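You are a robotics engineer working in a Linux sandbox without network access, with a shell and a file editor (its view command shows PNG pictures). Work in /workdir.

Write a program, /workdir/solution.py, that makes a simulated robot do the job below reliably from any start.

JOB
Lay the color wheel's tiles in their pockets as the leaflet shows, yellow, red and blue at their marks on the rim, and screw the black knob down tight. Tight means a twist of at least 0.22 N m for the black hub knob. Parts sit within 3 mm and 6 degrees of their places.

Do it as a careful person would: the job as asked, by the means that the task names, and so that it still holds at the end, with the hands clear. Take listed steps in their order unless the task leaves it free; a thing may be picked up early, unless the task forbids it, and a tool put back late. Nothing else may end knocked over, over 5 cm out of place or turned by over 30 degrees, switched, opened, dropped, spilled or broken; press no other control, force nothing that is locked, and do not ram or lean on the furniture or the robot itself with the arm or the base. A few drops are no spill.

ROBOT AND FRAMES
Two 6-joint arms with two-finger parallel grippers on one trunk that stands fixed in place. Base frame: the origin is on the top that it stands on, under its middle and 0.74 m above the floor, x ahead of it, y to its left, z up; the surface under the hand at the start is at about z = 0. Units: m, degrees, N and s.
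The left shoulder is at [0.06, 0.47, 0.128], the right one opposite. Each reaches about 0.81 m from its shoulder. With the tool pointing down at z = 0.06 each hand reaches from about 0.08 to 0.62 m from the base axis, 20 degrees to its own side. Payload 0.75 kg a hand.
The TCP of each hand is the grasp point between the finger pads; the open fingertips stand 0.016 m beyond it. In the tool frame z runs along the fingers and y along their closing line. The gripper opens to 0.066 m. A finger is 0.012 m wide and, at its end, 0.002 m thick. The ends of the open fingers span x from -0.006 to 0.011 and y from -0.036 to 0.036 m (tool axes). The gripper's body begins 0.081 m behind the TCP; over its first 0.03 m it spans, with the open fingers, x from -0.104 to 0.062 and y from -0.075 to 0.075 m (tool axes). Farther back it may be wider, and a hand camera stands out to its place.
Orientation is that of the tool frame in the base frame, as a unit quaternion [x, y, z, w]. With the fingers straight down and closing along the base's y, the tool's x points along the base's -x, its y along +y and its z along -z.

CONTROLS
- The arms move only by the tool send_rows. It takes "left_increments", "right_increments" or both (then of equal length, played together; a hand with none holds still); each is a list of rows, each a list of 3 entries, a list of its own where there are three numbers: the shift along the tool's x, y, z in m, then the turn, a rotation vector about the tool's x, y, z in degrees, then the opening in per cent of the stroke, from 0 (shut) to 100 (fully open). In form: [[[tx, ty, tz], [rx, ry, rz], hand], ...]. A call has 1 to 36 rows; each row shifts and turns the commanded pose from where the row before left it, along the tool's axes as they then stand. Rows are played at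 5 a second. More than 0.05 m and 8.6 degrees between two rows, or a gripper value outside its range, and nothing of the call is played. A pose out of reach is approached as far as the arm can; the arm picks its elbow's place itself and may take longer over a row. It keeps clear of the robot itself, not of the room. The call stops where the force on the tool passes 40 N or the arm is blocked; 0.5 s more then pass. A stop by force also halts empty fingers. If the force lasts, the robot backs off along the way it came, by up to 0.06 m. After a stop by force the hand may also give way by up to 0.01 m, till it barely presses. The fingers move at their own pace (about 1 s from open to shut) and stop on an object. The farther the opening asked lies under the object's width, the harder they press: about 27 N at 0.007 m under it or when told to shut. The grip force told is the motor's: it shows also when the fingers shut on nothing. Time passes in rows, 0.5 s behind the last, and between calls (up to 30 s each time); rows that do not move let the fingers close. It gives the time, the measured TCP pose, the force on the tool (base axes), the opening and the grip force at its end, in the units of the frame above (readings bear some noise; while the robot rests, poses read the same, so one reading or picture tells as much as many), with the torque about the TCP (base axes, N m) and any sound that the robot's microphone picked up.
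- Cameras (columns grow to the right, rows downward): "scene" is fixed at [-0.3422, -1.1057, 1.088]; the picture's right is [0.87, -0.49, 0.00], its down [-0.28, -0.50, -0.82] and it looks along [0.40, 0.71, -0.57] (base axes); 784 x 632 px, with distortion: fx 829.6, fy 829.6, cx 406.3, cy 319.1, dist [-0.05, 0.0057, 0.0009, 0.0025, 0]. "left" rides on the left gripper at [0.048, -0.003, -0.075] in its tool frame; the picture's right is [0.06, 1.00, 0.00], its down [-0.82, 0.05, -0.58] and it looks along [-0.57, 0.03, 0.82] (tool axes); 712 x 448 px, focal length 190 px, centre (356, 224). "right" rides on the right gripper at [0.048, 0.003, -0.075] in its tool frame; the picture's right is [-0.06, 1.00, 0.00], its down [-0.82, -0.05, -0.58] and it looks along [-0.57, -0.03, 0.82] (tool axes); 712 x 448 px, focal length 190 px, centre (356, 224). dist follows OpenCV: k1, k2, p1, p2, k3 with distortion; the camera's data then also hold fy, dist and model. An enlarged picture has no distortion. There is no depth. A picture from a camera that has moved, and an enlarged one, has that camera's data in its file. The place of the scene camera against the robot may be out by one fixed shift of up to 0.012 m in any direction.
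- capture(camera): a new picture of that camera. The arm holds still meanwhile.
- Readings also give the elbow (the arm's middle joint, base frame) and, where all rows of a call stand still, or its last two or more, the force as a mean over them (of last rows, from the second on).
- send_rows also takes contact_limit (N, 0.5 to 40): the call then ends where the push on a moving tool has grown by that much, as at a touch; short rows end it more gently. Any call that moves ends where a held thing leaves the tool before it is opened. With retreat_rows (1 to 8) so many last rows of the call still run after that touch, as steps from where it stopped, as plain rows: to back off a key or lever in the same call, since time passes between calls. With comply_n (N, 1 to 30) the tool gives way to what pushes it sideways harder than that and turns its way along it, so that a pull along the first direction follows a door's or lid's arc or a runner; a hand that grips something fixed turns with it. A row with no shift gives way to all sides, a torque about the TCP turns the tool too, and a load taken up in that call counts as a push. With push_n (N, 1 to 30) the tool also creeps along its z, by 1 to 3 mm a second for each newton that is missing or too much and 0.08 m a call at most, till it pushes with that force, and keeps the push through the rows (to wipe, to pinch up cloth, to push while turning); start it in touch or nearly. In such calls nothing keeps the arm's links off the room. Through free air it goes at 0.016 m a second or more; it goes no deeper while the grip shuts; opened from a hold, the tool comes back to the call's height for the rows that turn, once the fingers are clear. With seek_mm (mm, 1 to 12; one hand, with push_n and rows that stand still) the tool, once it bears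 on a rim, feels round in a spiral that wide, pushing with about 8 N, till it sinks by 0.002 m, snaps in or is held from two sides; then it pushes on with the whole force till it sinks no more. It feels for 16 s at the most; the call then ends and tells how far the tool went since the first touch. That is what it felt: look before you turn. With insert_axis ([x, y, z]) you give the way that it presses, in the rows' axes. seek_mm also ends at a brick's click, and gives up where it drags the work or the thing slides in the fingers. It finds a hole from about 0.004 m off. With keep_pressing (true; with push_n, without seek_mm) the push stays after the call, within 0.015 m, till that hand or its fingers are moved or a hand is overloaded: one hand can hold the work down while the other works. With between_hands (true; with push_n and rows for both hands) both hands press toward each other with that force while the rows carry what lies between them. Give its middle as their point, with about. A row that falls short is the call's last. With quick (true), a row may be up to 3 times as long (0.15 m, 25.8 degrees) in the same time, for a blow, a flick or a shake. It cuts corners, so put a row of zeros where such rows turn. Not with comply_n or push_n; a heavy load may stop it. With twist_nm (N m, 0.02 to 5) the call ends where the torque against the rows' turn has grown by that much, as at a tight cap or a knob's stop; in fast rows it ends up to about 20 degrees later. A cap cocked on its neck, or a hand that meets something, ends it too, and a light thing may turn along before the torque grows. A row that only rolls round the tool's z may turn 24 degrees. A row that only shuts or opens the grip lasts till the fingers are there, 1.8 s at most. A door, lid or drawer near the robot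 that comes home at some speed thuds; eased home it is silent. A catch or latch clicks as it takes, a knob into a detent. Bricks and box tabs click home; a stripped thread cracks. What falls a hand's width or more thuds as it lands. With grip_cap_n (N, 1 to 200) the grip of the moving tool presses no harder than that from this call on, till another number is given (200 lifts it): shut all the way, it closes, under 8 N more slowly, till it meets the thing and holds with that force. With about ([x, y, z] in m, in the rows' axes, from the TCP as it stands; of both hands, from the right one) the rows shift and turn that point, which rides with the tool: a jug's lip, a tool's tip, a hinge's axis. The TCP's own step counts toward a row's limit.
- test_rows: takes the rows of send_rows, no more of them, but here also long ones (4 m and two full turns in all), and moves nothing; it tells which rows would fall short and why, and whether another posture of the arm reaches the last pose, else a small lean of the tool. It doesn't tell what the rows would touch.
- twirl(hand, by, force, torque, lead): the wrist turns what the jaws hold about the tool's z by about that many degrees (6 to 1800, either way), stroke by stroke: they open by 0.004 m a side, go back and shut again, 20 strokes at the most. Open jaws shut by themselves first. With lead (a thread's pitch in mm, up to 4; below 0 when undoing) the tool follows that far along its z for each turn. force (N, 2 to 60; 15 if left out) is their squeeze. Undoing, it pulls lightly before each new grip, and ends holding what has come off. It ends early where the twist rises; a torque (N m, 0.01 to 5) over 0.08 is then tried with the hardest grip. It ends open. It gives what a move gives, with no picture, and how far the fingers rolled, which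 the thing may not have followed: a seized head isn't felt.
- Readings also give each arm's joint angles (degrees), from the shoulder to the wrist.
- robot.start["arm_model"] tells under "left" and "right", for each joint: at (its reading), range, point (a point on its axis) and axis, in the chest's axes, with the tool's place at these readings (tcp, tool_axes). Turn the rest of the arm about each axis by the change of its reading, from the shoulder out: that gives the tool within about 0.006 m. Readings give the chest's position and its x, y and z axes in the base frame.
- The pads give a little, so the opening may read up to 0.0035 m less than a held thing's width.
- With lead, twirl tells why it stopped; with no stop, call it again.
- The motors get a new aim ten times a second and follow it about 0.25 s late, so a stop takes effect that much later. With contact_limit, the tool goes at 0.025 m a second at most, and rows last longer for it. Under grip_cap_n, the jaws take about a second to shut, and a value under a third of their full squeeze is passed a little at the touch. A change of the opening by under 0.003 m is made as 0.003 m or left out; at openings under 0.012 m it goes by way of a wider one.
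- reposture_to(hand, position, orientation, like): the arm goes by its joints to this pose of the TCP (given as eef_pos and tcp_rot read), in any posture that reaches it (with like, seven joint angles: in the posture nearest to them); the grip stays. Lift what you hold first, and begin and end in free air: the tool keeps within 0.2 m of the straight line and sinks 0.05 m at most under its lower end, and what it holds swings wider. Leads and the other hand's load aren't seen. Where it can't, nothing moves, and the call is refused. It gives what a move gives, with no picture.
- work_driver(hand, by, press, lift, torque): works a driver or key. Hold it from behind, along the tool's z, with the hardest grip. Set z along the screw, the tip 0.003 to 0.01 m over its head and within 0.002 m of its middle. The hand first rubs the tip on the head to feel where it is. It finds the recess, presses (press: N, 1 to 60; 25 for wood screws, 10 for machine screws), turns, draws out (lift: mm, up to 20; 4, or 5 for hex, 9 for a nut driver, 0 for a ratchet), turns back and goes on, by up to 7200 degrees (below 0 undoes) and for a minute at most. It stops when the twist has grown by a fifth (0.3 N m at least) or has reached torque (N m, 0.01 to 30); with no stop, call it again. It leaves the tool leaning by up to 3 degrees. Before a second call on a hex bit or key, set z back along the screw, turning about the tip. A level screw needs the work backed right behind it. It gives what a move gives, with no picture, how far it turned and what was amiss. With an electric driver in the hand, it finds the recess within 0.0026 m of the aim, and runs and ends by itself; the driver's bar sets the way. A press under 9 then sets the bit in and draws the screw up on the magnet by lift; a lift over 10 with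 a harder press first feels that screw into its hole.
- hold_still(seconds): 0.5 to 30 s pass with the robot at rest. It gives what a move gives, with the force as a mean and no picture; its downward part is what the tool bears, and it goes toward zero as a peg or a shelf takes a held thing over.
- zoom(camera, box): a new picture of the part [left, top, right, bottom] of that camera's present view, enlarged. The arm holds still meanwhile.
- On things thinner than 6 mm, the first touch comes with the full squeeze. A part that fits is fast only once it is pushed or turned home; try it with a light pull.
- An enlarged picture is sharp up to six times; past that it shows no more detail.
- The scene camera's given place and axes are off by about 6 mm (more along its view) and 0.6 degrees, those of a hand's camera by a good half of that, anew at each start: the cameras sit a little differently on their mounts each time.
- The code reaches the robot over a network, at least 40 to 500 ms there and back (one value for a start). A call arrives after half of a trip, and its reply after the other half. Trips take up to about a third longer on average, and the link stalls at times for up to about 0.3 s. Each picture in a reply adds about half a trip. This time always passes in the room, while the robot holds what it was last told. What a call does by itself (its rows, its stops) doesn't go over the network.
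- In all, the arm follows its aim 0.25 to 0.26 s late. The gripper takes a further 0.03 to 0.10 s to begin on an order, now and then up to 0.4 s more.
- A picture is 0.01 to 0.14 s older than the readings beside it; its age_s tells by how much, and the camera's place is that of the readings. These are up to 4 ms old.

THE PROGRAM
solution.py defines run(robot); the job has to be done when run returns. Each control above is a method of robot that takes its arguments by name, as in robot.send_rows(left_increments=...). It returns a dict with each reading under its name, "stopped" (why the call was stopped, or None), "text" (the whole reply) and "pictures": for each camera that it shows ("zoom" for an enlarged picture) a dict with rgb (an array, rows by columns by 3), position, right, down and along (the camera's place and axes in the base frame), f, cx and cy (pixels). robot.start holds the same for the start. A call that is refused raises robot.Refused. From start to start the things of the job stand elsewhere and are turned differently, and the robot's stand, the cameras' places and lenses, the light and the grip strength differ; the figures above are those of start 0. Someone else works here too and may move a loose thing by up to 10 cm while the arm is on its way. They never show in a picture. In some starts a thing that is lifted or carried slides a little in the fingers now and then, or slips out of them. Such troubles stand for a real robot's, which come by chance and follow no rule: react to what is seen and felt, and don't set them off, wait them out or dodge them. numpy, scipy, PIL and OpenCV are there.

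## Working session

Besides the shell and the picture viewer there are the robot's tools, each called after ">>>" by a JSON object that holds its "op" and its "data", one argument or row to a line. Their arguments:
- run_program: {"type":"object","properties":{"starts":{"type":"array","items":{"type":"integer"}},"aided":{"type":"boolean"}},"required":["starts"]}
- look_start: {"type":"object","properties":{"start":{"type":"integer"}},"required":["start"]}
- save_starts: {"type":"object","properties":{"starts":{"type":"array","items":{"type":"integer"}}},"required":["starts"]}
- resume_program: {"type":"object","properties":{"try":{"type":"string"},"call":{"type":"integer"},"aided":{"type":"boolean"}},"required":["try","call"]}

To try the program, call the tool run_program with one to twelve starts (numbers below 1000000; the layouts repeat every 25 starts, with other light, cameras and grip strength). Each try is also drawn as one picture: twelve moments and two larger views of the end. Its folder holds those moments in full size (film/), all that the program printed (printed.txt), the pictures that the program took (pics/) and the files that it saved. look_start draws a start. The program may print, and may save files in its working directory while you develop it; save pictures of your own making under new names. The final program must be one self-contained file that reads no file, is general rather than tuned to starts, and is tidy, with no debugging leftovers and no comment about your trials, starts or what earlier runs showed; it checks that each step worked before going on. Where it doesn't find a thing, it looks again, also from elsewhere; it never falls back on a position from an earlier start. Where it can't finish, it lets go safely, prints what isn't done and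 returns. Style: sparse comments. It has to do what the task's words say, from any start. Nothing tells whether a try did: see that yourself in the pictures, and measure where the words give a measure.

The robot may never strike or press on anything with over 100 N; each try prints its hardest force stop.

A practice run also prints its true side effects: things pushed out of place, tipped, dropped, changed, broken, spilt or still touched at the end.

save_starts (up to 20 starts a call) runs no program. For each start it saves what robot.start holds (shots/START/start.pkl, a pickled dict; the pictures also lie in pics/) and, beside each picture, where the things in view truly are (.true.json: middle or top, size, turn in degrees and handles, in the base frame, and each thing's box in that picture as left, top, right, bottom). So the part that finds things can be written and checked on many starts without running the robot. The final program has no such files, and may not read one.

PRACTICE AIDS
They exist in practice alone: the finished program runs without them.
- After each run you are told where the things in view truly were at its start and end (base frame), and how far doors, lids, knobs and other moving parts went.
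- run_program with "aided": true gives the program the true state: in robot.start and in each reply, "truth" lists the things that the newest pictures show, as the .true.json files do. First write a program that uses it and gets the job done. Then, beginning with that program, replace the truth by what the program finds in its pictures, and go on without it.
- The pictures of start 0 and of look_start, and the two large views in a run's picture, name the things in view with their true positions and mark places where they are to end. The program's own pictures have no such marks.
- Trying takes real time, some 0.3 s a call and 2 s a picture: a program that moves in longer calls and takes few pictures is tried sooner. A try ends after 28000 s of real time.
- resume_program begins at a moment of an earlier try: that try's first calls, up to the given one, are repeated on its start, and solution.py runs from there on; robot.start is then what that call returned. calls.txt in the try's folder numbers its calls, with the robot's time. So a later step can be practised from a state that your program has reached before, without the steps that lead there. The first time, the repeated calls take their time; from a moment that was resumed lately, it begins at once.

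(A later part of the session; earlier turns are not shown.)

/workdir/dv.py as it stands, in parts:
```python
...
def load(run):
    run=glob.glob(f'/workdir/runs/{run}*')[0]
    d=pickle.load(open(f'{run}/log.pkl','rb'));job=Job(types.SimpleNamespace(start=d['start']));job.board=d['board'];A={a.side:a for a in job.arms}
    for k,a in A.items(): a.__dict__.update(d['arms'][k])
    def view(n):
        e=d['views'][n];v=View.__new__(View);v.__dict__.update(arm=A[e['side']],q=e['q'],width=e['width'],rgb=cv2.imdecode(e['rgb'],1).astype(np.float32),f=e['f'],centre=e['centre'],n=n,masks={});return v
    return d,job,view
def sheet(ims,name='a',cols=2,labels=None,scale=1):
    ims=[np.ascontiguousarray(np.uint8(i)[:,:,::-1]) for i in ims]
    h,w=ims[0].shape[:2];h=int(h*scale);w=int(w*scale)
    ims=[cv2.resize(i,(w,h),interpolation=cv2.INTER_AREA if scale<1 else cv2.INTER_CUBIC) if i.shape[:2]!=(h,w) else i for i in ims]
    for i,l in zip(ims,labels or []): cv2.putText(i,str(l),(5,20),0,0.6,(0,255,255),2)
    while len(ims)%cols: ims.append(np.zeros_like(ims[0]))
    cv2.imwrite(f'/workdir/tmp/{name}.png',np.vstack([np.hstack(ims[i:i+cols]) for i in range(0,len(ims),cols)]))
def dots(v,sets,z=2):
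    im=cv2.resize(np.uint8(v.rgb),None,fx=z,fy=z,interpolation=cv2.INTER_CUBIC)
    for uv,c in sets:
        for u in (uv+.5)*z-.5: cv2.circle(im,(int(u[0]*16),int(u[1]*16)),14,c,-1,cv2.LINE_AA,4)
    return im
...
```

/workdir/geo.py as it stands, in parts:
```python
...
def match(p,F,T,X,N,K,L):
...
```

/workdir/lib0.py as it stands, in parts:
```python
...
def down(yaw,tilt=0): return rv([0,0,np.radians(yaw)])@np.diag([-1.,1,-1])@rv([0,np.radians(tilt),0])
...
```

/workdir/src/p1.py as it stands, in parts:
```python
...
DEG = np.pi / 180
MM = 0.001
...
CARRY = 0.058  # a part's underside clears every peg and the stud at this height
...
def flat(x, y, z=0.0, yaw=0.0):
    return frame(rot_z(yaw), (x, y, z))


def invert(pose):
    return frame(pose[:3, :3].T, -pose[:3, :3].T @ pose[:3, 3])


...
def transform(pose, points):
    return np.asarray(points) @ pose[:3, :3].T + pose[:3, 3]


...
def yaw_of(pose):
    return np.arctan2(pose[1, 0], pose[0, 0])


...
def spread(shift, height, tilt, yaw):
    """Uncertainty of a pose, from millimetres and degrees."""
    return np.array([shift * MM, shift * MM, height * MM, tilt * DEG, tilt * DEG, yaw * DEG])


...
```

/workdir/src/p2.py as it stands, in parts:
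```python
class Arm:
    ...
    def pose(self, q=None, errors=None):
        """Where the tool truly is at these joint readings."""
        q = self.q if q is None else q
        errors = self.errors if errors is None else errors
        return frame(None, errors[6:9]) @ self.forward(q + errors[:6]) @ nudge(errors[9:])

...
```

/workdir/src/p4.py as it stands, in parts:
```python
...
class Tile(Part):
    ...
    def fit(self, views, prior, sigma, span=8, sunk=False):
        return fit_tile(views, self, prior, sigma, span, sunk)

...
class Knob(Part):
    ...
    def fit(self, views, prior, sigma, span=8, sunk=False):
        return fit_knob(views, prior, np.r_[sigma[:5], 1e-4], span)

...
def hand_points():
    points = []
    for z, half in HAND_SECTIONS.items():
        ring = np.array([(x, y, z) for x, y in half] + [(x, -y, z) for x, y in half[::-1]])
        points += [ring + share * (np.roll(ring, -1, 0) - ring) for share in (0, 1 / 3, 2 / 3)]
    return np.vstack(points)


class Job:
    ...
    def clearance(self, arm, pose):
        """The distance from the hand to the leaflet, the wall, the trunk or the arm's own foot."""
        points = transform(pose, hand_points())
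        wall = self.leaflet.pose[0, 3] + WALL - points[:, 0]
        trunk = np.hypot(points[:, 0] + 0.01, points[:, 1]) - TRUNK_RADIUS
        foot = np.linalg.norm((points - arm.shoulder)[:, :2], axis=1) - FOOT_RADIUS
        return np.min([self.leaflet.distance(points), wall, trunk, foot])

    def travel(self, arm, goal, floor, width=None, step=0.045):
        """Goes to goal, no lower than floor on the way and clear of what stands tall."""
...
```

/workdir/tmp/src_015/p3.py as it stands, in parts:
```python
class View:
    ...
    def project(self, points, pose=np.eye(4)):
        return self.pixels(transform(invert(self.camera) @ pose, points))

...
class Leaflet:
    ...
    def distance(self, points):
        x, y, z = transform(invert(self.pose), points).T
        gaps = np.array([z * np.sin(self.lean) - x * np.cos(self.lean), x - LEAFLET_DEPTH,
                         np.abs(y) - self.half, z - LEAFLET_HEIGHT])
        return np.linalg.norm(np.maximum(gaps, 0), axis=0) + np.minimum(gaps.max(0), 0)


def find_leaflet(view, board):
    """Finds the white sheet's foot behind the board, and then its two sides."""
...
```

View /workdir/tmp/a.png

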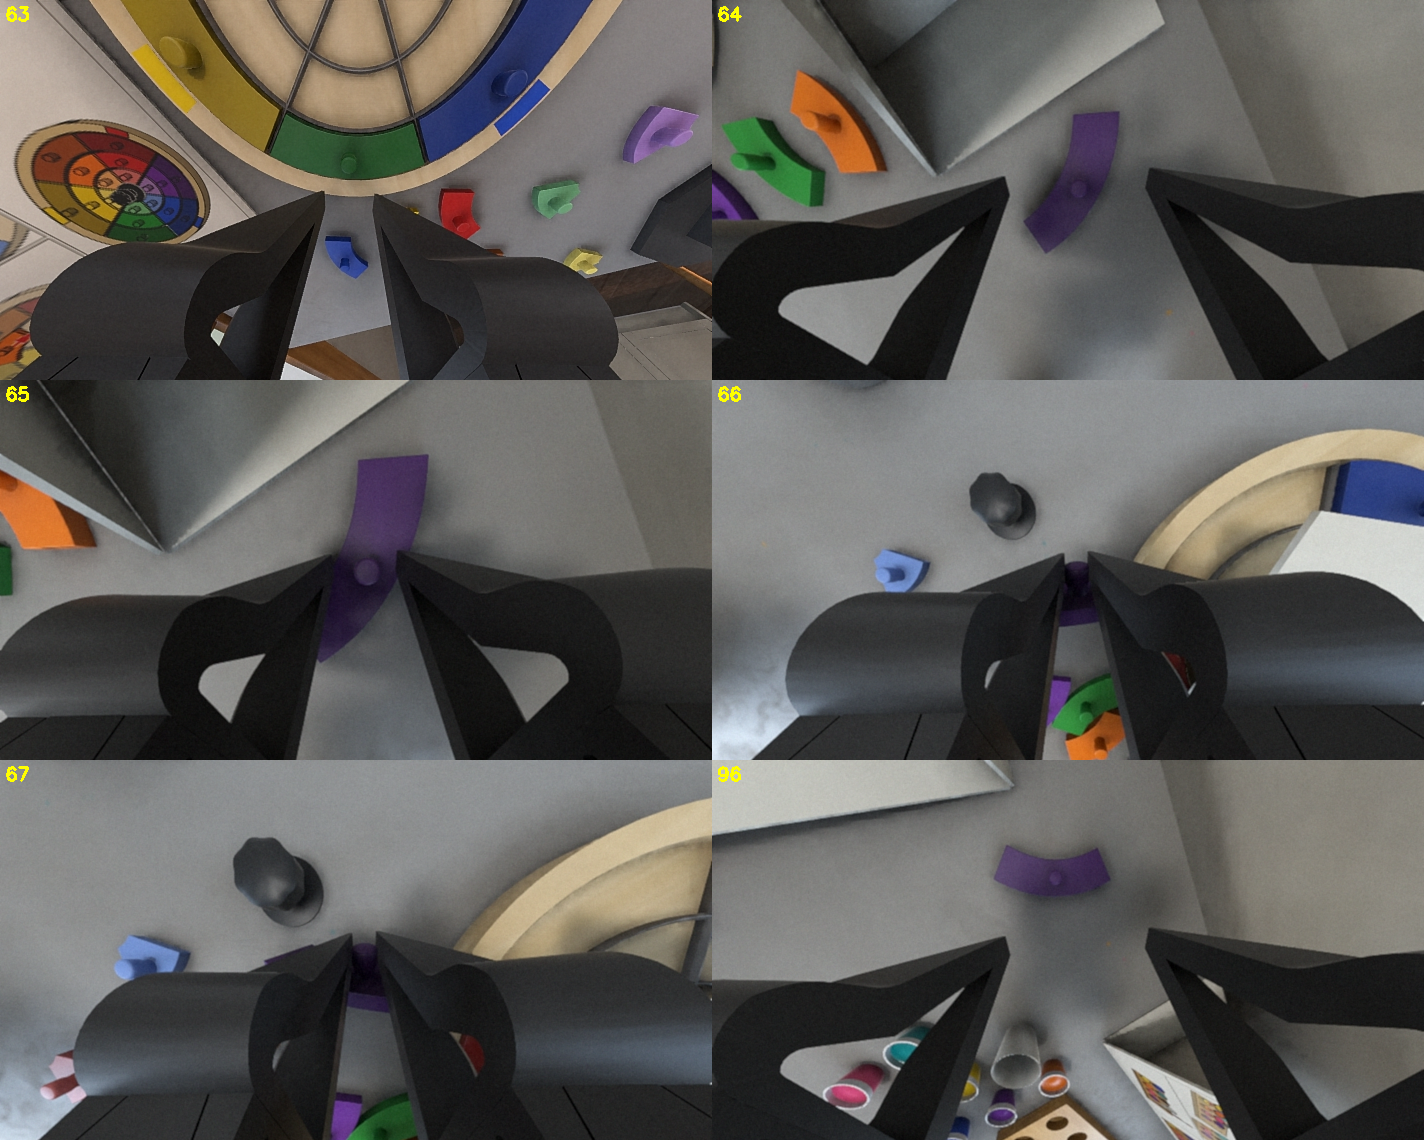

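```bash
cd /workdir; cat > e3.py <<'E'
from dv import *
d,job,view=load('017_start124');R=job.arms[1]
job.board=flat(.3852,.150,0,.41*DEG)
job.leaflet=find_leaflet(view(7),job.board);print(job.leaflet)
v=view(65);t=job.tiles[4]
t.pose=t.fit([v],flat(.6341,-.1879,0,0),spread(3,1,.2,3)).pose
best=max((t.fit([v],flat(.6341,-.1879,0,a*DEG),spread(3,1,.2,6)) for a in range(0,360,10)),key=lambda f:f.agreed);t.pose=best.pose;print(yaw_of(t.pose)/DEG,best.share)
R.q=v.q;R.part=t;R.held=invert(v.tool)@t.pose
goal=view(66).tool
def follow(path,width=None,**k):
    for q in path:
        p=R.pose(q);print(p[:3,3]/MM,q/DEG,'hand %.0f tile %.0f'%(job.leaflet.distance(transform(p,hand_points())).min()/MM,job.leaflet.distance(transform(p@R.held,t.outline)).min()/MM), 'all %.0f'%(job.clearance(R,p)/MM))
R.follow=follow;job.active=R
job.travel(R,goal,CARRY,step=.03)
lf=job.leaflet
def outline():
    s=np.linspace(0,1,60)[:,None];P=[]
    for side in(-1,1):
        P+=[np.array([0,side*lf.half,0])+s*np.array([np.sin(lf.lean),0,np.cos(lf.lean)])*.3,np.array([0,side*lf.half,0])+s*[.19,0,0]]
    P+=[np.array([0,-lf.half,0])+s*[0,2*lf.half,0]]
    return transform(lf.pose,np.vstack(P))
sheet([dots(view(n),[(view(n).project(outline()),(255,0,0))],1) for n in (7,64,65,57)])
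E
python e3.py
```

```text
leaflet [556.8 138.0] -4.0 0.182 0.242 27 [20.1 25.0]
Leaflet(pose=array([[ 1.0,  0.1,  0.0,  0.6],
       [-0.1,  1.0,  0.0,  0.1],
       [ 0.0,  0.0,  1.0,  0.0],
       [ 0.0,  0.0,  0.0,  1.0]]), half=np.float64(0.2120000000000001), lean=np.float64(0.471238898038469))
-59.04564392364912 1.0
[ 630.0 -192.4   42.8] [ 21.3  61.6  37.7  16.3  64.1 137.8] hand 50 tile 31 all 47
[ 630.0 -192.3   57.3] [ 21.3  60.9  36.2  16.0  66.3 137.8] hand 50 tile 31 all 47
[ 630.0 -192.3   71.8] [ 21.3  60.5  34.3  15.7  68.5 137.8] hand 50 tile 31 all 47
[ 630.0 -192.3   86.2] [ 21.4  60.2  32.1  15.3  70.9 137.8] hand 51 tile 31 all 47
[ 604.6 -177.1   86.7] [ 23.3  56.5  38.7  16.4  69.5 134.6] hand 48 tile 16 all 48
[ 579.2 -161.8   87.2] [ 25.4  53.6  43.9  17.3  68.8 131.4] hand 41 tile 2 all 41
[ 553.7 -146.5   87.7] [ 27.6  51.2  48.1  18.0  68.5 128.3] hand 35 tile -10 all 35
[ 528.3 -131.3   88.2] [ 29.9  49.2  51.4  18.7  68.5 125.1] hand 30 tile 5 all 30
[ 502.9 -116.0   88.6] [ 32.4  47.6  54.2  19.4  68.8 121.9] hand 44 tile 33 all 44
[ 477.4 -100.7   88.9] [ 35.0  46.3  56.3  19.9  69.2 118.7] hand 61 tile 61 all 61
[452.0 -85.5  89.0] [ 37.7  45.4  57.9  20.4  69.8 115.5] hand 75 tile 89 all 75
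[426.6 -70.2  89.1] [ 40.4  44.8  58.9  20.9  70.6 112.4] hand 86 tile 115 all 86
[401.2 -54.9  89.0] [ 43.3  44.5  59.5  21.3  71.6 109.2] hand 106 tile 141 all 106
[375.8 -39.6  88.8] [ 46.2  44.5  59.4  21.7  72.7 106.0] hand 127 tile 165 all 127
[350.4 -24.3  88.5] [ 49.2  44.9  58.9  22.1  74.0 102.8] hand 143 tile 188 all 143
[324.9  -9.0  88.1] [52.2 45.7 57.7 22.5 75.4 99.6] hand 157 tile 210 all 157
[299.5   6.2  87.5] [55.3 46.8 55.9 22.9 77.1 96.4] hand 173 tile 231 all 173
[274.1  21.5  86.8] [58.3 48.4 53.5 23.3 79.0 93.3] hand 190 tile 250 all 190
[248.7  36.8  86.3] [61.3 50.4 50.2 23.8 81.2 90.1] hand 209 tile 268 all 180
[248.7  36.8  85.1] [61.3 50.4 50.3 23.8 81.1 90.1] hand 208 tile 268 all 180
```

View /workdir/tmp/a.png

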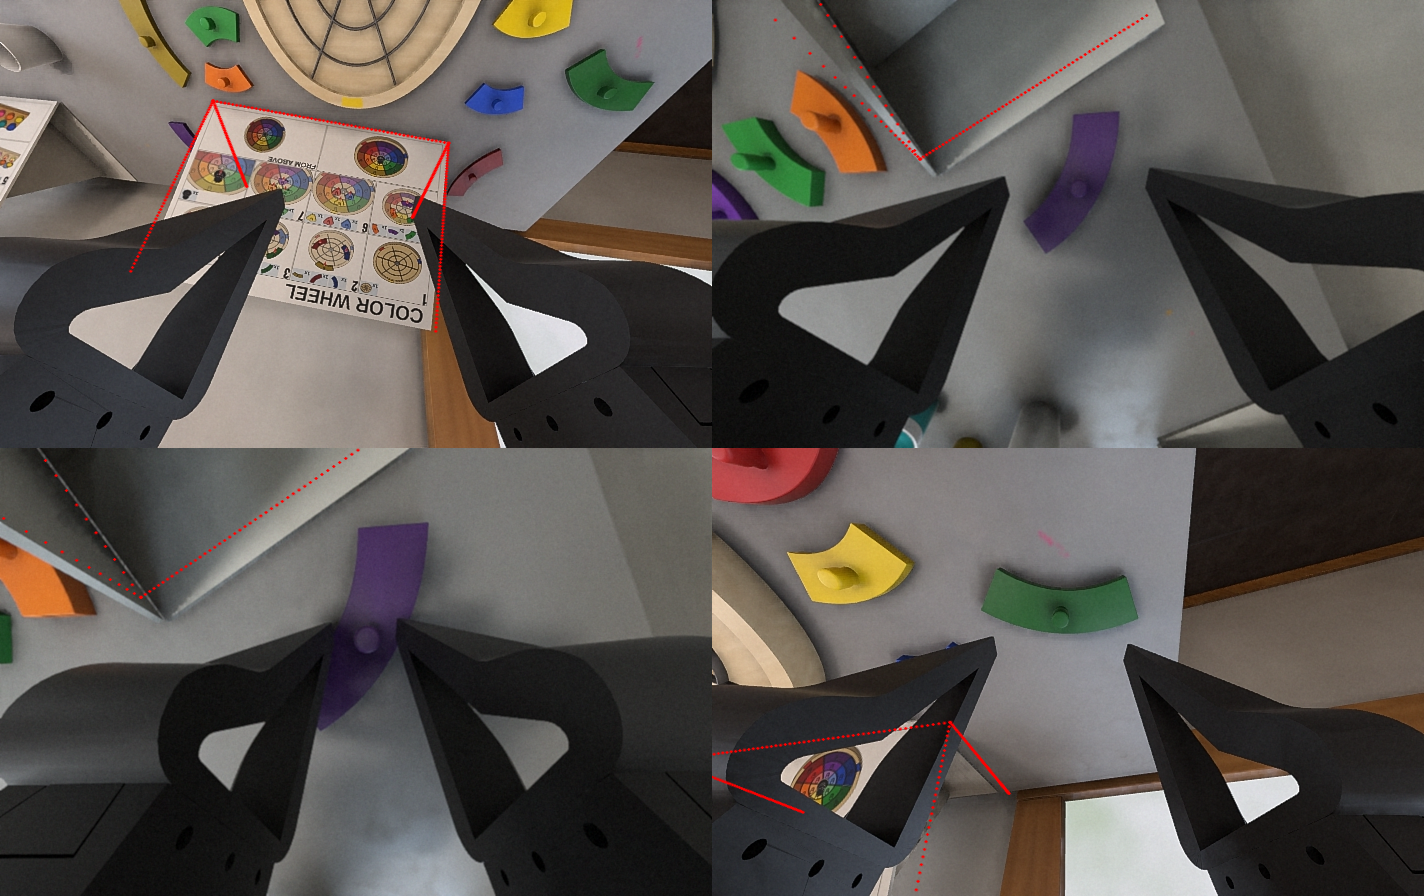

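```bash
cd /workdir; sed -n 253,288p runs/017_start124/printed.txt | cut -c1-220; sed -n 349,378p runs/017_start124/printed.txt | cut -c1-220; grep -h leaflet runs/01[57]*/printed.txt; python dv.py 017_start124 187 189 192 196 202 271
```

```text
dark orange tile left 1.0 turn 90 tilt 0 [336.5 485.2   0.0] None t 603.4
 pick 184 1.00 92 [ 0.5 -0.0 -0.4  0.0  0.0 -0.0] [-0.8  0.4  0.4 -0.3  0.2 -0.5]
 pick 185 1.00 70 [ 0.2 -0.2  0.1  0.1  0.0 -0.0] [-1.4  0.2  0.0 -0.2  0.1 -0.4]
 width 0.0107 20.5 [ 0.7  0.1  0.8  0.3 -0.1  0.3]
 set S 0 0 186 1.00 58 [-0.1 -0.7 -0.2  0.4  0.1  1.8] | 0.76 304 [ 0.5 -1.0 -0.1  0.0] | [-6.9 -4.7  3.2 -0.4  3.8  1.9] 9.8 h 36.6
 set S 0 0 187 0.96 57 [-1.1  0.4  0.9  2.2  0.1  3.7] | 0.69 284 [ 0.1  0.0 -0.1 -0.0] | [ 1.0 -2.4  3.1  2.1  0.2  3.6] 5.2 h 17.6
  wide 0.66 0.96 [-1.1  0.8  1.0  5.2  1.1  7.6]
 set S 0 0 188 0.96 56 [-1.1  0.8  1.0  5.2  1.1  7.6] | 0.67 282 [-0.3  0.1 -0.2  0.0] | [ 1.6 -2.4  3.1  2.8  1.1  3.6] 5.7 h 17.8
  wide 0.89 0.98 [-0.3  0.6  0.1  3.4  0.6  3.6]
 set S 0 0 189 0.89 55 [-0.1  0.8 -0.0  1.5  0.3  3.2] | 0.70 274 [ 0.1  0.0  0.1 -0.0] | [ 2.5 -2.3  3.1  1.5  0.2  3.2] 6.0 h 17.6
  wide 0.72 0.94 [-0.1  1.0 -0.1  5.0  1.7  6.3]
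 set S 0 0 190 0.94 54 [-0.1  1.0 -0.1  5.0  1.7  6.3] | 0.71 268 [ 0.1 -0.2 -0.2 -0.0] | [ 2.7 -2.5  3.1  3.3  1.1  3.0] 6.1 h 18.2
  wide 0.87 0.87 [-0.7  1.2  0.0  2.2  2.9  2.3]
 set S 0 0 191 0.87 54 [-0.2  0.8 -0.5  1.1  0.4  1.7] | 0.73 257 [-0.4  0.2 -0.3  0.0] | [ 3.1 -2.6  3.1  0.9 -0.0  1.6] 5.4 h 18.1
 set S 0 0 192 0.94 53 [-0.5  1.2 -0.7  1.7  0.6  2.7] | 0.72 256 [ 0.1 -0.1 -0.1 -0.0] | [ 3.4 -2.5  3.2  0.5 -0.1  1.1] 5.1 h 17.9
 set S 0 0 193 0.94 52 [-0.6  1.5 -0.8  2.0  0.6  3.2] | 0.73 248 [-0.1  0.1 -0.2 -0.0] | [ 3.5 -2.5  3.2  0.2 -0.5  0.5] 4.7 h 17.7
 set S 0 0 194 0.92 52 [-0.6  1.4 -0.9  1.8  0.6  2.9] | 0.72 247 [ 0.3 -0.6 -0.3 -0.0] | [ 2.7 -2.9  3.2 -0.1 -0.6 -0.6] 3.2 h 17.7
 set S 0 0 195 0.91 53 [-0.9  1.5 -0.9  1.9  0.5  2.3] | 0.71 251 [-0.1  0.4 -0.2  0.0] | [ 2.1 -2.8  3.2 -0.1 -0.6 -0.8] 2.4 h 17.4
 set S 0 0 196 0.91 53 [-1.1  1.5 -0.7  2.1  0.5  2.2] | 0.70 261 [-0.1 -0.2 -0.4  0.0] | [ 1.7 -2.6  3.2 -0.0 -0.1 -0.7] 2.1 h 17.3
  wide 0.87 0.98 [-2.2  1.5 -0.1  4.2  5.2  2.8]
 set S 0 0 197 0.87 52 [-1.6  1.5 -0.8  1.8  0.3  2.2] | 0.70 256 [-0.0  0.0 -0.3 -0.0] | [ 2.0 -2.2  3.2 -0.3 -0.5 -0.5] 2.4 h 16.7
  wide 0.85 0.96 [-2.2  1.6 -0.0  3.6  6.0  2.4]
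 set S 0 0 198 0.85 53 [-1.6  1.6 -0.7  1.8  0.4  2.0] | 0.69 259 [-0.0  0.0 -0.3  0.0] | [ 1.8 -2.1  3.2 -0.3 -0.4 -0.5] 2.1 h 16.8
  wide 0.87 1.00 [-2.1  1.6 -0.2  3.5  6.1  2.2]
 set S 0 0 199 1.00 53 [-2.1  1.6 -0.2  3.5  6.1  2.2] | 0.71 264 [-0.1  0.1 -0.2  0.0] | [ 0.8 -2.1  3.2  1.5  5.5 -0.2] 1.5 h 17.3
 set S 0 0 200 0.98 54 [-1.2  0.4 -0.5  1.5  0.7 -0.2] | 0.68 213 [ 0.1 -0.1 -0.3  0.0] | [ 0.7 -1.9  3.2  1.2  0.6 -0.1] 1.4 h 17.6
 set S 0 0 201 0.91 54 [-1.4  0.8 -0.9  2.0  0.8 -0.8] | 0.70 207 [-0.2  0.2 -0.1  0.0] | [ 1.2 -1.6  3.2  0.0 -0.0 -0.5] 1.4 h 17.3
  wide 0.85 1.00 [-1.6  0.4 -1.3  4.5  6.3 -0.6]
 set S 0 0 202 1.00 54 [-1.6  0.4 -1.3  4.5  6.3 -0.6] | 0.70 205 [ 0.1  0.1 -0.3 -0.0] | [ 1.6 -1.7  3.2  2.2  5.2 -0.2] 2.1 h 16.9
 set S 0 0 203 1.00 56 [-1.0  0.2 -1.3  2.2  1.5 -0.5] | 0.69 175 [ 0.0 -0.2 -0.2  0.1] | [ 2.3 -1.8  3.2  2.0  0.9 -0.1] 2.8 h 16.5
  wide 0.68 0.93 [-3.5  2.7  2.3  4.2  3.6 -0.3]
 set S 0 0 204 0.93 55 [-3.5  2.7  2.3  4.2  3.6 -0.3] | 0.70 168 [-0.1  0.0 -0.2 -0.0] | [-0.6  0.3  3.4  1.0  2.3  0.5] 0.8 h 20.3
!! 645.4 stopped in row 3 (left hand) the force on the tool passed its limit at 41 N (the readings are from after the stop); the commanded pose is now the measured one [-2.9, 2.3, 2.0] 0.0146
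Trying again: the left arm did not get there (stopped in row 3 (left hand): the force on the tool passed its limit at 41 N (the readings are from after the stop); the commanded pose is now the measured one).
!! 652.0 stopped in row 17 (left hand) the held thing left the tool; the commanded pose is now the measured one [-1.4, -1.3, 0.6] 0.0
Going on without it: the dark orange tile could not be put in its place.
 pick 253 0.99 73 [ 1.0  0.4 -1.9 -0.1 -0.0  0.4] [-0.2  0.9 -2.3  0.1 -0.1  0.5]
 pick 254 0.96 48 [ 0.1  1.1 -0.2 -0.1 -0.1  0.7] [-0.9 -1.0 -0.6 -0.2 -0.1  1.0]
 width 0.0107 20.1 [ 1.2  0.1  1.5 -0.0  0.4 -0.4]
 set S 0 0 255 1.00 48 [-1.3 -0.8  1.9  0.5  0.6 -1.2] | 0.74 471 [ 0.5  0.1 -0.2  0.1] | [-8.7  3.7  3.6  3.9  5.0 -1.5] 10.2 h 39.9
 set S 0 0 256 1.00 48 [-0.7  0.8  0.3  1.6  0.9 -0.4] | 0.65 396 [-0.3  0.1  0.1 -0.0] | [-0.6 -0.0  3.1  1.6  1.3 -0.1] 0.6 h 13.6
 set S 0 1 257 0.94 50 [-2.5  2.1 -0.9  1.4 -2.8 -0.2] | 0.59 385 [ 0.2 -0.2  0.0 -0.0] | [ 1.7 -1.5  9.3  0.2 -3.6  0.5] 2.4 h 10.5
 set S 0 0 258 0.91 47 [-1.3  1.5  0.1  1.4  1.0 -1.7] | 0.61 383 [-0.2  0.3  0.1  0.0] | [ 0.7 -0.2  3.1 -0.2 -0.1 -1.1] 1.1 h 12.7
  wide 0.79 1.00 [-1.5  1.5 -0.2  6.1  5.2  0.6]
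 set S 1 0 259 1.00 47 [-1.5  1.5 -0.2  6.1  5.2  0.6] | 0.59 385 [-0.0 -0.0  0.1  0.0] | [ 1.6 -0.3  3.1  4.3  3.9  2.2] 2.8 h 11.9
 set S 2 0 260 1.00 47 [-0.1  0.3 -0.2  0.8  1.1 -0.5] | 0.59 357 [-0.1 -0.1  0.1 -0.0] | [ 1.3 -1.1  3.0  0.7  0.9 -0.3] 1.5 h 14.5
 set S 3 0 261 0.98 47 [-0.1  0.3 -0.1  0.6  1.0 -0.8] | 0.57 344 [ 0.2 -0.1  0.1  0.0] | [ 2.0 -1.4  3.0 -0.4 -0.1 -0.6] 2.1 h 15.1
  wide 0.80 0.91 [-0.7  1.3 -0.7  4.2  3.7 -0.3]
 set S 3 0 262 0.80 46 [-0.5  1.0 -0.2  0.6  0.9 -1.9] | 0.60 341 [-0.1  0.3 -0.1  0.0] | [ 2.4 -1.4  3.0 -0.4 -0.5 -1.3] 2.4 h 13.2
  wide 0.87 1.00 [-0.8  1.4 -0.6  4.8  4.1 -0.1]
 set S 4 0 263 1.00 46 [-0.8  1.4 -0.6  4.8  4.1 -0.1] | 0.58 347 [ 0.1 -0.3  0.2 -0.0] | [ 2.2 -0.5  3.0  4.1  2.6  1.4] 3.0 h 12.4
 set S 5 0 264 1.00 46 [-0.2  0.3 -0.3  0.7  0.7 -0.5] | 0.57 325 [ 0.0  0.1 -0.3  0.1] | [ 1.6 -1.0  3.0  0.8  0.8 -0.4] 1.7 h 14.5
 set S 5 1 265 0.98 45 [-1.1  1.0 -1.0  3.9  4.9 -0.9] | 0.59 318 [-0.3 -0.1 -0.4 -0.1] | [ 5.0 -3.0 11.3  2.6  3.8 -0.7] 5.5 h 12.1
  wide 0.82 0.98 [-1.2  1.1 -1.4  4.3  5.6 -1.2]
 set S 0 0 266 0.98 44 [-1.2  1.1 -1.4  4.3  5.6 -1.2] | 0.59 311 [ 0.2  0.0 -0.1  0.0] | [ 2.7 -1.5  3.0  3.1  4.2 -0.8] 2.8 h 11.6
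  wide 0.84 0.98 [-0.8  0.8 -0.7  3.5  3.3 -0.9]
 set S 1 0 267 0.98 43 [-0.8  0.8 -0.7  3.5  3.3 -0.9] | 0.61 286 [-0.0 -0.1 -0.5  0.1] | [ 1.9 -0.9  3.0  3.4  3.4 -0.7] 1.9 h 12.0
  wide 0.76 0.98 [-0.4  1.0 -1.5  6.1  3.5 -1.3]
 set S 2 0 268 0.98 42 [-0.4  1.0 -1.5  6.1  3.5 -1.3] | 0.66 256 [ 0.3  0.0 -0.5 -0.3] | [ 1.8 -0.6  3.0  5.9  3.4 -0.7] 1.8 h 10.9
!! 829.8 stopped in row 5 (left hand) the held thing left the tool; the commanded pose is now the measured one [-3.6, 1.4, 1.4] 0.0
Trying again: the left arm did not get there (stopped in row 5 (left hand): the held thing left the tool; the commanded pose is now the measured one).
 search 270
 search 271
knob? 271 [176.0  16.8   0.1] 0.92 77
 fallen 1.00 146 [400.3 338.9  29.5] 14.63887735315164
bright yellow tile left 0.7 turn -60 tilt 0 [400.3 338.9  29.5] None t 843.8
leaflet [527.3 134.6] -1.0 0.246 0.176 26 [23.8 25.0]
leaflet [558.5 161.2] 1.0 0.196 0.224 25 [15.0 23.1]
leaflet [533.8 149.4] 2.0 0.202 0.220 26 [22.0 25.0]
leaflet [558.3 141.5] 0.0 0.218 0.206 26 [19.1 24.9]
leaflet [502.2 185.8] -3.0 0.258 0.162 25 [22.3 24.9]
leaflet [541.1 253.5] -1.0 0.196 0.226 25 [22.3 24.8]
leaflet [550.0 143.1] 0.0 0.128 0.292 27 [17.4 25.0]
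leaflet [556.8 138.0] -4.0 0.182 0.242 27 [20.1 25.0]
```

View /workdir/tmp/a.png

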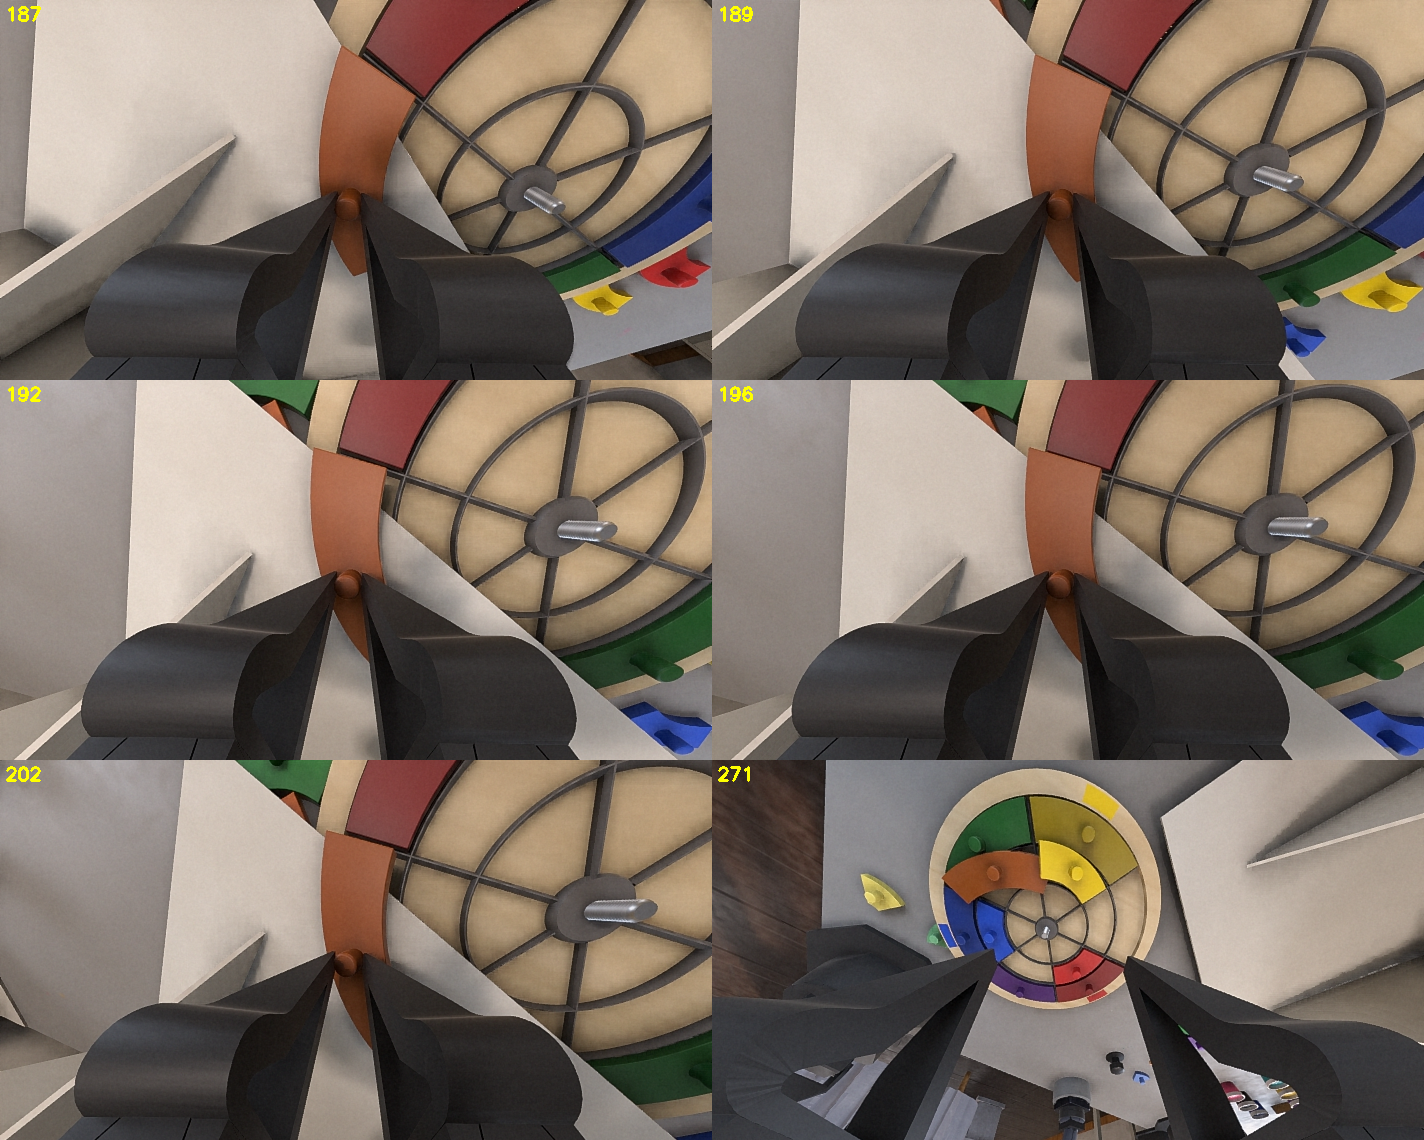

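```bash
cd /workdir; cat > st.py <<'E'
import re,sys,glob,numpy as np,collections
runs=[r for a in sys.argv[1:] for r in sorted(glob.glob(f'/workdir/runs/{a}*'))]
S=collections.defaultdict(list);seats=[];picks=[];down=[]
for r in runs:
    L=open(r+'/printed.txt').read().split('\n');print('==',r.split('/')[-1])
    cur=[]
    for i,l in enumerate(L):
        if re.match(r'Trying|Going|Stopped|Not done|Traceback|!!|tight route| board\?| fallen|missing \[.+\]|\w+Error',l) and 'torque grew' not in l: print('  ',i+1,l[:200])
        if l.startswith(' set') and l.count('|')==2:
            w=l.split();cur.append((w[1],int(w[2]),int(w[3]),float(w[-3]),float(w[-1]),float(w[5])))
        elif l.startswith(' seat'):
            w=l.split();seats.append((float(w[5]),float(w[-1]),bool(cur)))
            if cur:
                S[cur[0][0]].append((len(cur),sum(c[2]==1 for c in cur),sum(c[2]>0 for c in cur)));down.append(cur[-1][3:])
            cur=[]
        elif not l.startswith('  wide'): cur=[]
for k,v in S.items():
    v=np.array(v);print(k,len(v),'looks %.1f max %d; descents %.2f; first ok %.2f; pushes %.2f'%(v[:,0].mean(),v[:,0].max(),v[:,1].mean(),(v[:,1]==1).mean(),v[:,2].mean()))
s=np.array(seats);np.set_printoptions(precision=2,suppress=True)
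for f in (1,0):
    t=s[s[:,2]==f]
    if len(t): print('seat' if f else 'inspect',len(t),'share',np.percentile(t[:,0],[0,2,10,50]),'overhang',np.percentile(t[:,1],[50,90,98,100]))
d=np.array(down);print('down overhang',np.percentile(d[:,0],[50,90,100]),'h',np.percentile(d[:,1],[0,10,50,90,100]),'share',np.percentile(d[:,2],[0,10,50]))
E
python st.py 017_start100 017_start104 017_start112; grep -A200 '^knob left' runs/017_start112/printed.txt | cut -c1-200 | grep -v '^\.\.\.' | head -90
```

```text
== 017_start100
== 017_start104
   202 tight route -0.003467231984136593 0.01979552467240775
   206 tight route -6.0626380619960285e-05 0.02022363064928355
   271 Trying again: the light orange tile did not go down.
== 017_start112
   265 Trying again: the light yellow tile did not go down.
S 27 looks 5.4 max 20; descents 1.26; first ok 0.81; pushes 1.63
L 27 looks 6.5 max 19; descents 1.52; first ok 0.81; pushes 1.63
seat 54 share [0.7  0.71 0.83 1.  ] overhang [0.4  0.77 0.99 1.6 ]
inspect 56 share [0.   0.1  0.97 1.  ] overhang [0.4  0.7  0.89 1.1 ]
down overhang [0.5  1.07 1.6 ] h [-0.1   0.1   0.55  1.    1.6 ] share [0.71 0.89 0.97]
knob left 0.0 turn 0 tilt 0 [183.9 -44.0   0.0] None t 893.0
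 pick 264 1.00 54 [-1.8  3.1 -0.4 -0.0 -0.0  0.0] [-1.0 -2.2  1.4 -0.5 -0.3  0.2]
 pick 265 0.88 58 [ 0.4 -0.0 -0.1  0.0  0.0 -0.0] [ 1.3 -0.9 -0.0 -0.1  0.1  0.3]
 width 0.0271 24.3 [ 0.3  2.1  3.3 -0.3  0.1 -0.1]
  wide 0.74 0.71 [ 0.2  0.3 -0.4  0.4 -0.5 -0.0]
 set L 0 0 266 0.74 34 [ 0.2  0.3 -0.5  0.3 -0.2  0.0] | 0.96 853 [0.2 0.1 0.0 0.0] | [ 2.9 -0.6 19.7  0.1 -0.4  0.2] 3.0 h 19.7
 set L 1 0 267 0.97 34 [-0.1 -0.0  0.0  0.0 -0.0  0.0] | 0.93 819 [-0.2  0.1  0.0 -0.0] | [-1.0  1.2 11.4  0.1  0.0  0.4] 1.6 h 11.4
 set L 2 0 268 0.91 34 [-0.1 -0.1 -0.0  0.0 -0.0 -0.0] | 0.93 821 [ 0.0 -0.1  0.0  0.0] | [-0.8  0.9 13.1  0.1  0.1  0.3] 1.2 h 13.1
  wide 0.76 0.76 [ 0.1 -0.0 -0.2  0.2 -0.6  0.0]
 set L 2 1 269 0.76 34 [ 0.1 -0.0 -0.1  0.3 -0.7  0.0] | 0.89 767 [-0.2 -0.0 -0.1 -0.0] | [ 0.4  0.1 -1.5  0.2 -0.6 -0.1] 0.4 h -1.4
 knob 270 0.73 56 [-0.1  0.3 35.1 -0.6  0.1 -0.0]
 grip | 0.96 [ 0.2 -0.1 -0.0] [  2.6  -0.3 -40.8  -0.1   0.2  -0.0]
 knob 271 0.72 58 [-0.0  0.2 36.0 -0.0  0.1 -0.0]
 grip | 0.91 [0.0 0.2 0.0] [ 2.4 -0.6 -2.2  0.1  0.4 -0.1]
 knob 272 0.73 55 [-0.1  0.1 36.0 -0.2  0.4 -0.0]
 grip | 0.91 [-0.0 -0.0  0.0] [ 1.9 -0.7 -1.1  0.1  0.4 -0.1]
 stroke 0.14 [-1.3, 1.1, 0.8] 0.0286
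 knob 273 0.72 58 [ 0.0  0.1 35.5 -0.8  0.3  0.0]
 grip | 0.90 [-0.5  0.3 -0.2] [ 0.8 -0.1 -1.1 -0.1 -0.2  1.8]
 stroke 0.08 [-0.7, 1.7, 0.6] 0.0271
 knob 274 0.61 54 [-0.0 -0.0 34.2 -0.0 -0.0  0.0]
 grip | 0.90 [-0.7  0.6 -0.4] [ 2.0 -1.9 -0.9  0.1 -0.0  1.6]
 knob 275 0.64 59 [-0.1  0.1 33.7 -0.3  0.1  0.0]
 grip | 0.90 [ 0.0 -0.2 -0.0] [ 0.7 -1.0 -1.7  0.2  0.1  0.0]
 stroke 0.14 [-3.0, 2.1, -0.1] 0.0288
 knob 276 0.76 59 [-0.0  0.1 32.7 -0.2 -0.1  0.0]
 grip | 0.91 [-0.3  0.1 -0.1] [ 0.6 -0.6 -1.3  0.0 -0.2  2.2]
 stroke 0.13 [-1.2, 2.1, 0.7] 0.0283
 knob 277 0.80 59 [ 0.0  0.1 32.1  0.0  0.1  0.0]
 grip | 0.90 [-0.1  0.6 -0.1] [ 0.9 -0.4 -0.9  0.0 -0.1  2.4]
 stroke 0.17 [1.1, -1.0, -0.4] 0.0274
 knob 278 0.80 59 [ 0.0  0.1 30.9 -0.2  0.2 -0.0]
 grip | 0.90 [ 0.0 -0.1 -0.1] [ 0.3 -0.1 -0.6 -0.1 -0.2  1.9]
 stroke 0.11 [1.9, -1.9, -0.3] 0.029
 knob 279 0.78 58 [ 0.0 -0.0 30.2  0.2 -0.3  0.0]
 grip | 0.91 [-0.4  0.2 -0.2] [ 0.7 -0.3 -0.3 -0.1 -0.2  1.8]
 stroke 0.11 [-2.1, 1.2, -0.4] 0.0274
 knob 280 0.78 59 [-0.0 -0.0 29.4 -0.2  0.9  0.0]
 grip | 0.90 [-0.7  0.5 -0.2] [ 1.2 -1.0 -0.1 -0.0 -0.1  2.0]
!! 1095.5 stopped in row 16 (left hand) the torque grew by the amount asked; the commanded pose is now the measured one [1.6, -1.5, 2.5] 0.0283
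 stroke -0.24 [1.6, -1.5, 2.5] 0.0283
 tighten 0.34 -77.5 -75.7 0.0283
 tighten 0.39 -74.3 -72.5 0.0283
 tighten 0.41 -72.2 -70.5 0.0283
 tighten 0.40 -70.6 -69.0 0.0283
 tighten 0.50 -69.0 -67.4 0.0283
 knob 281 0.85 54 [-0.0  0.1 28.9 -0.7  0.4  0.0]
Done.
```

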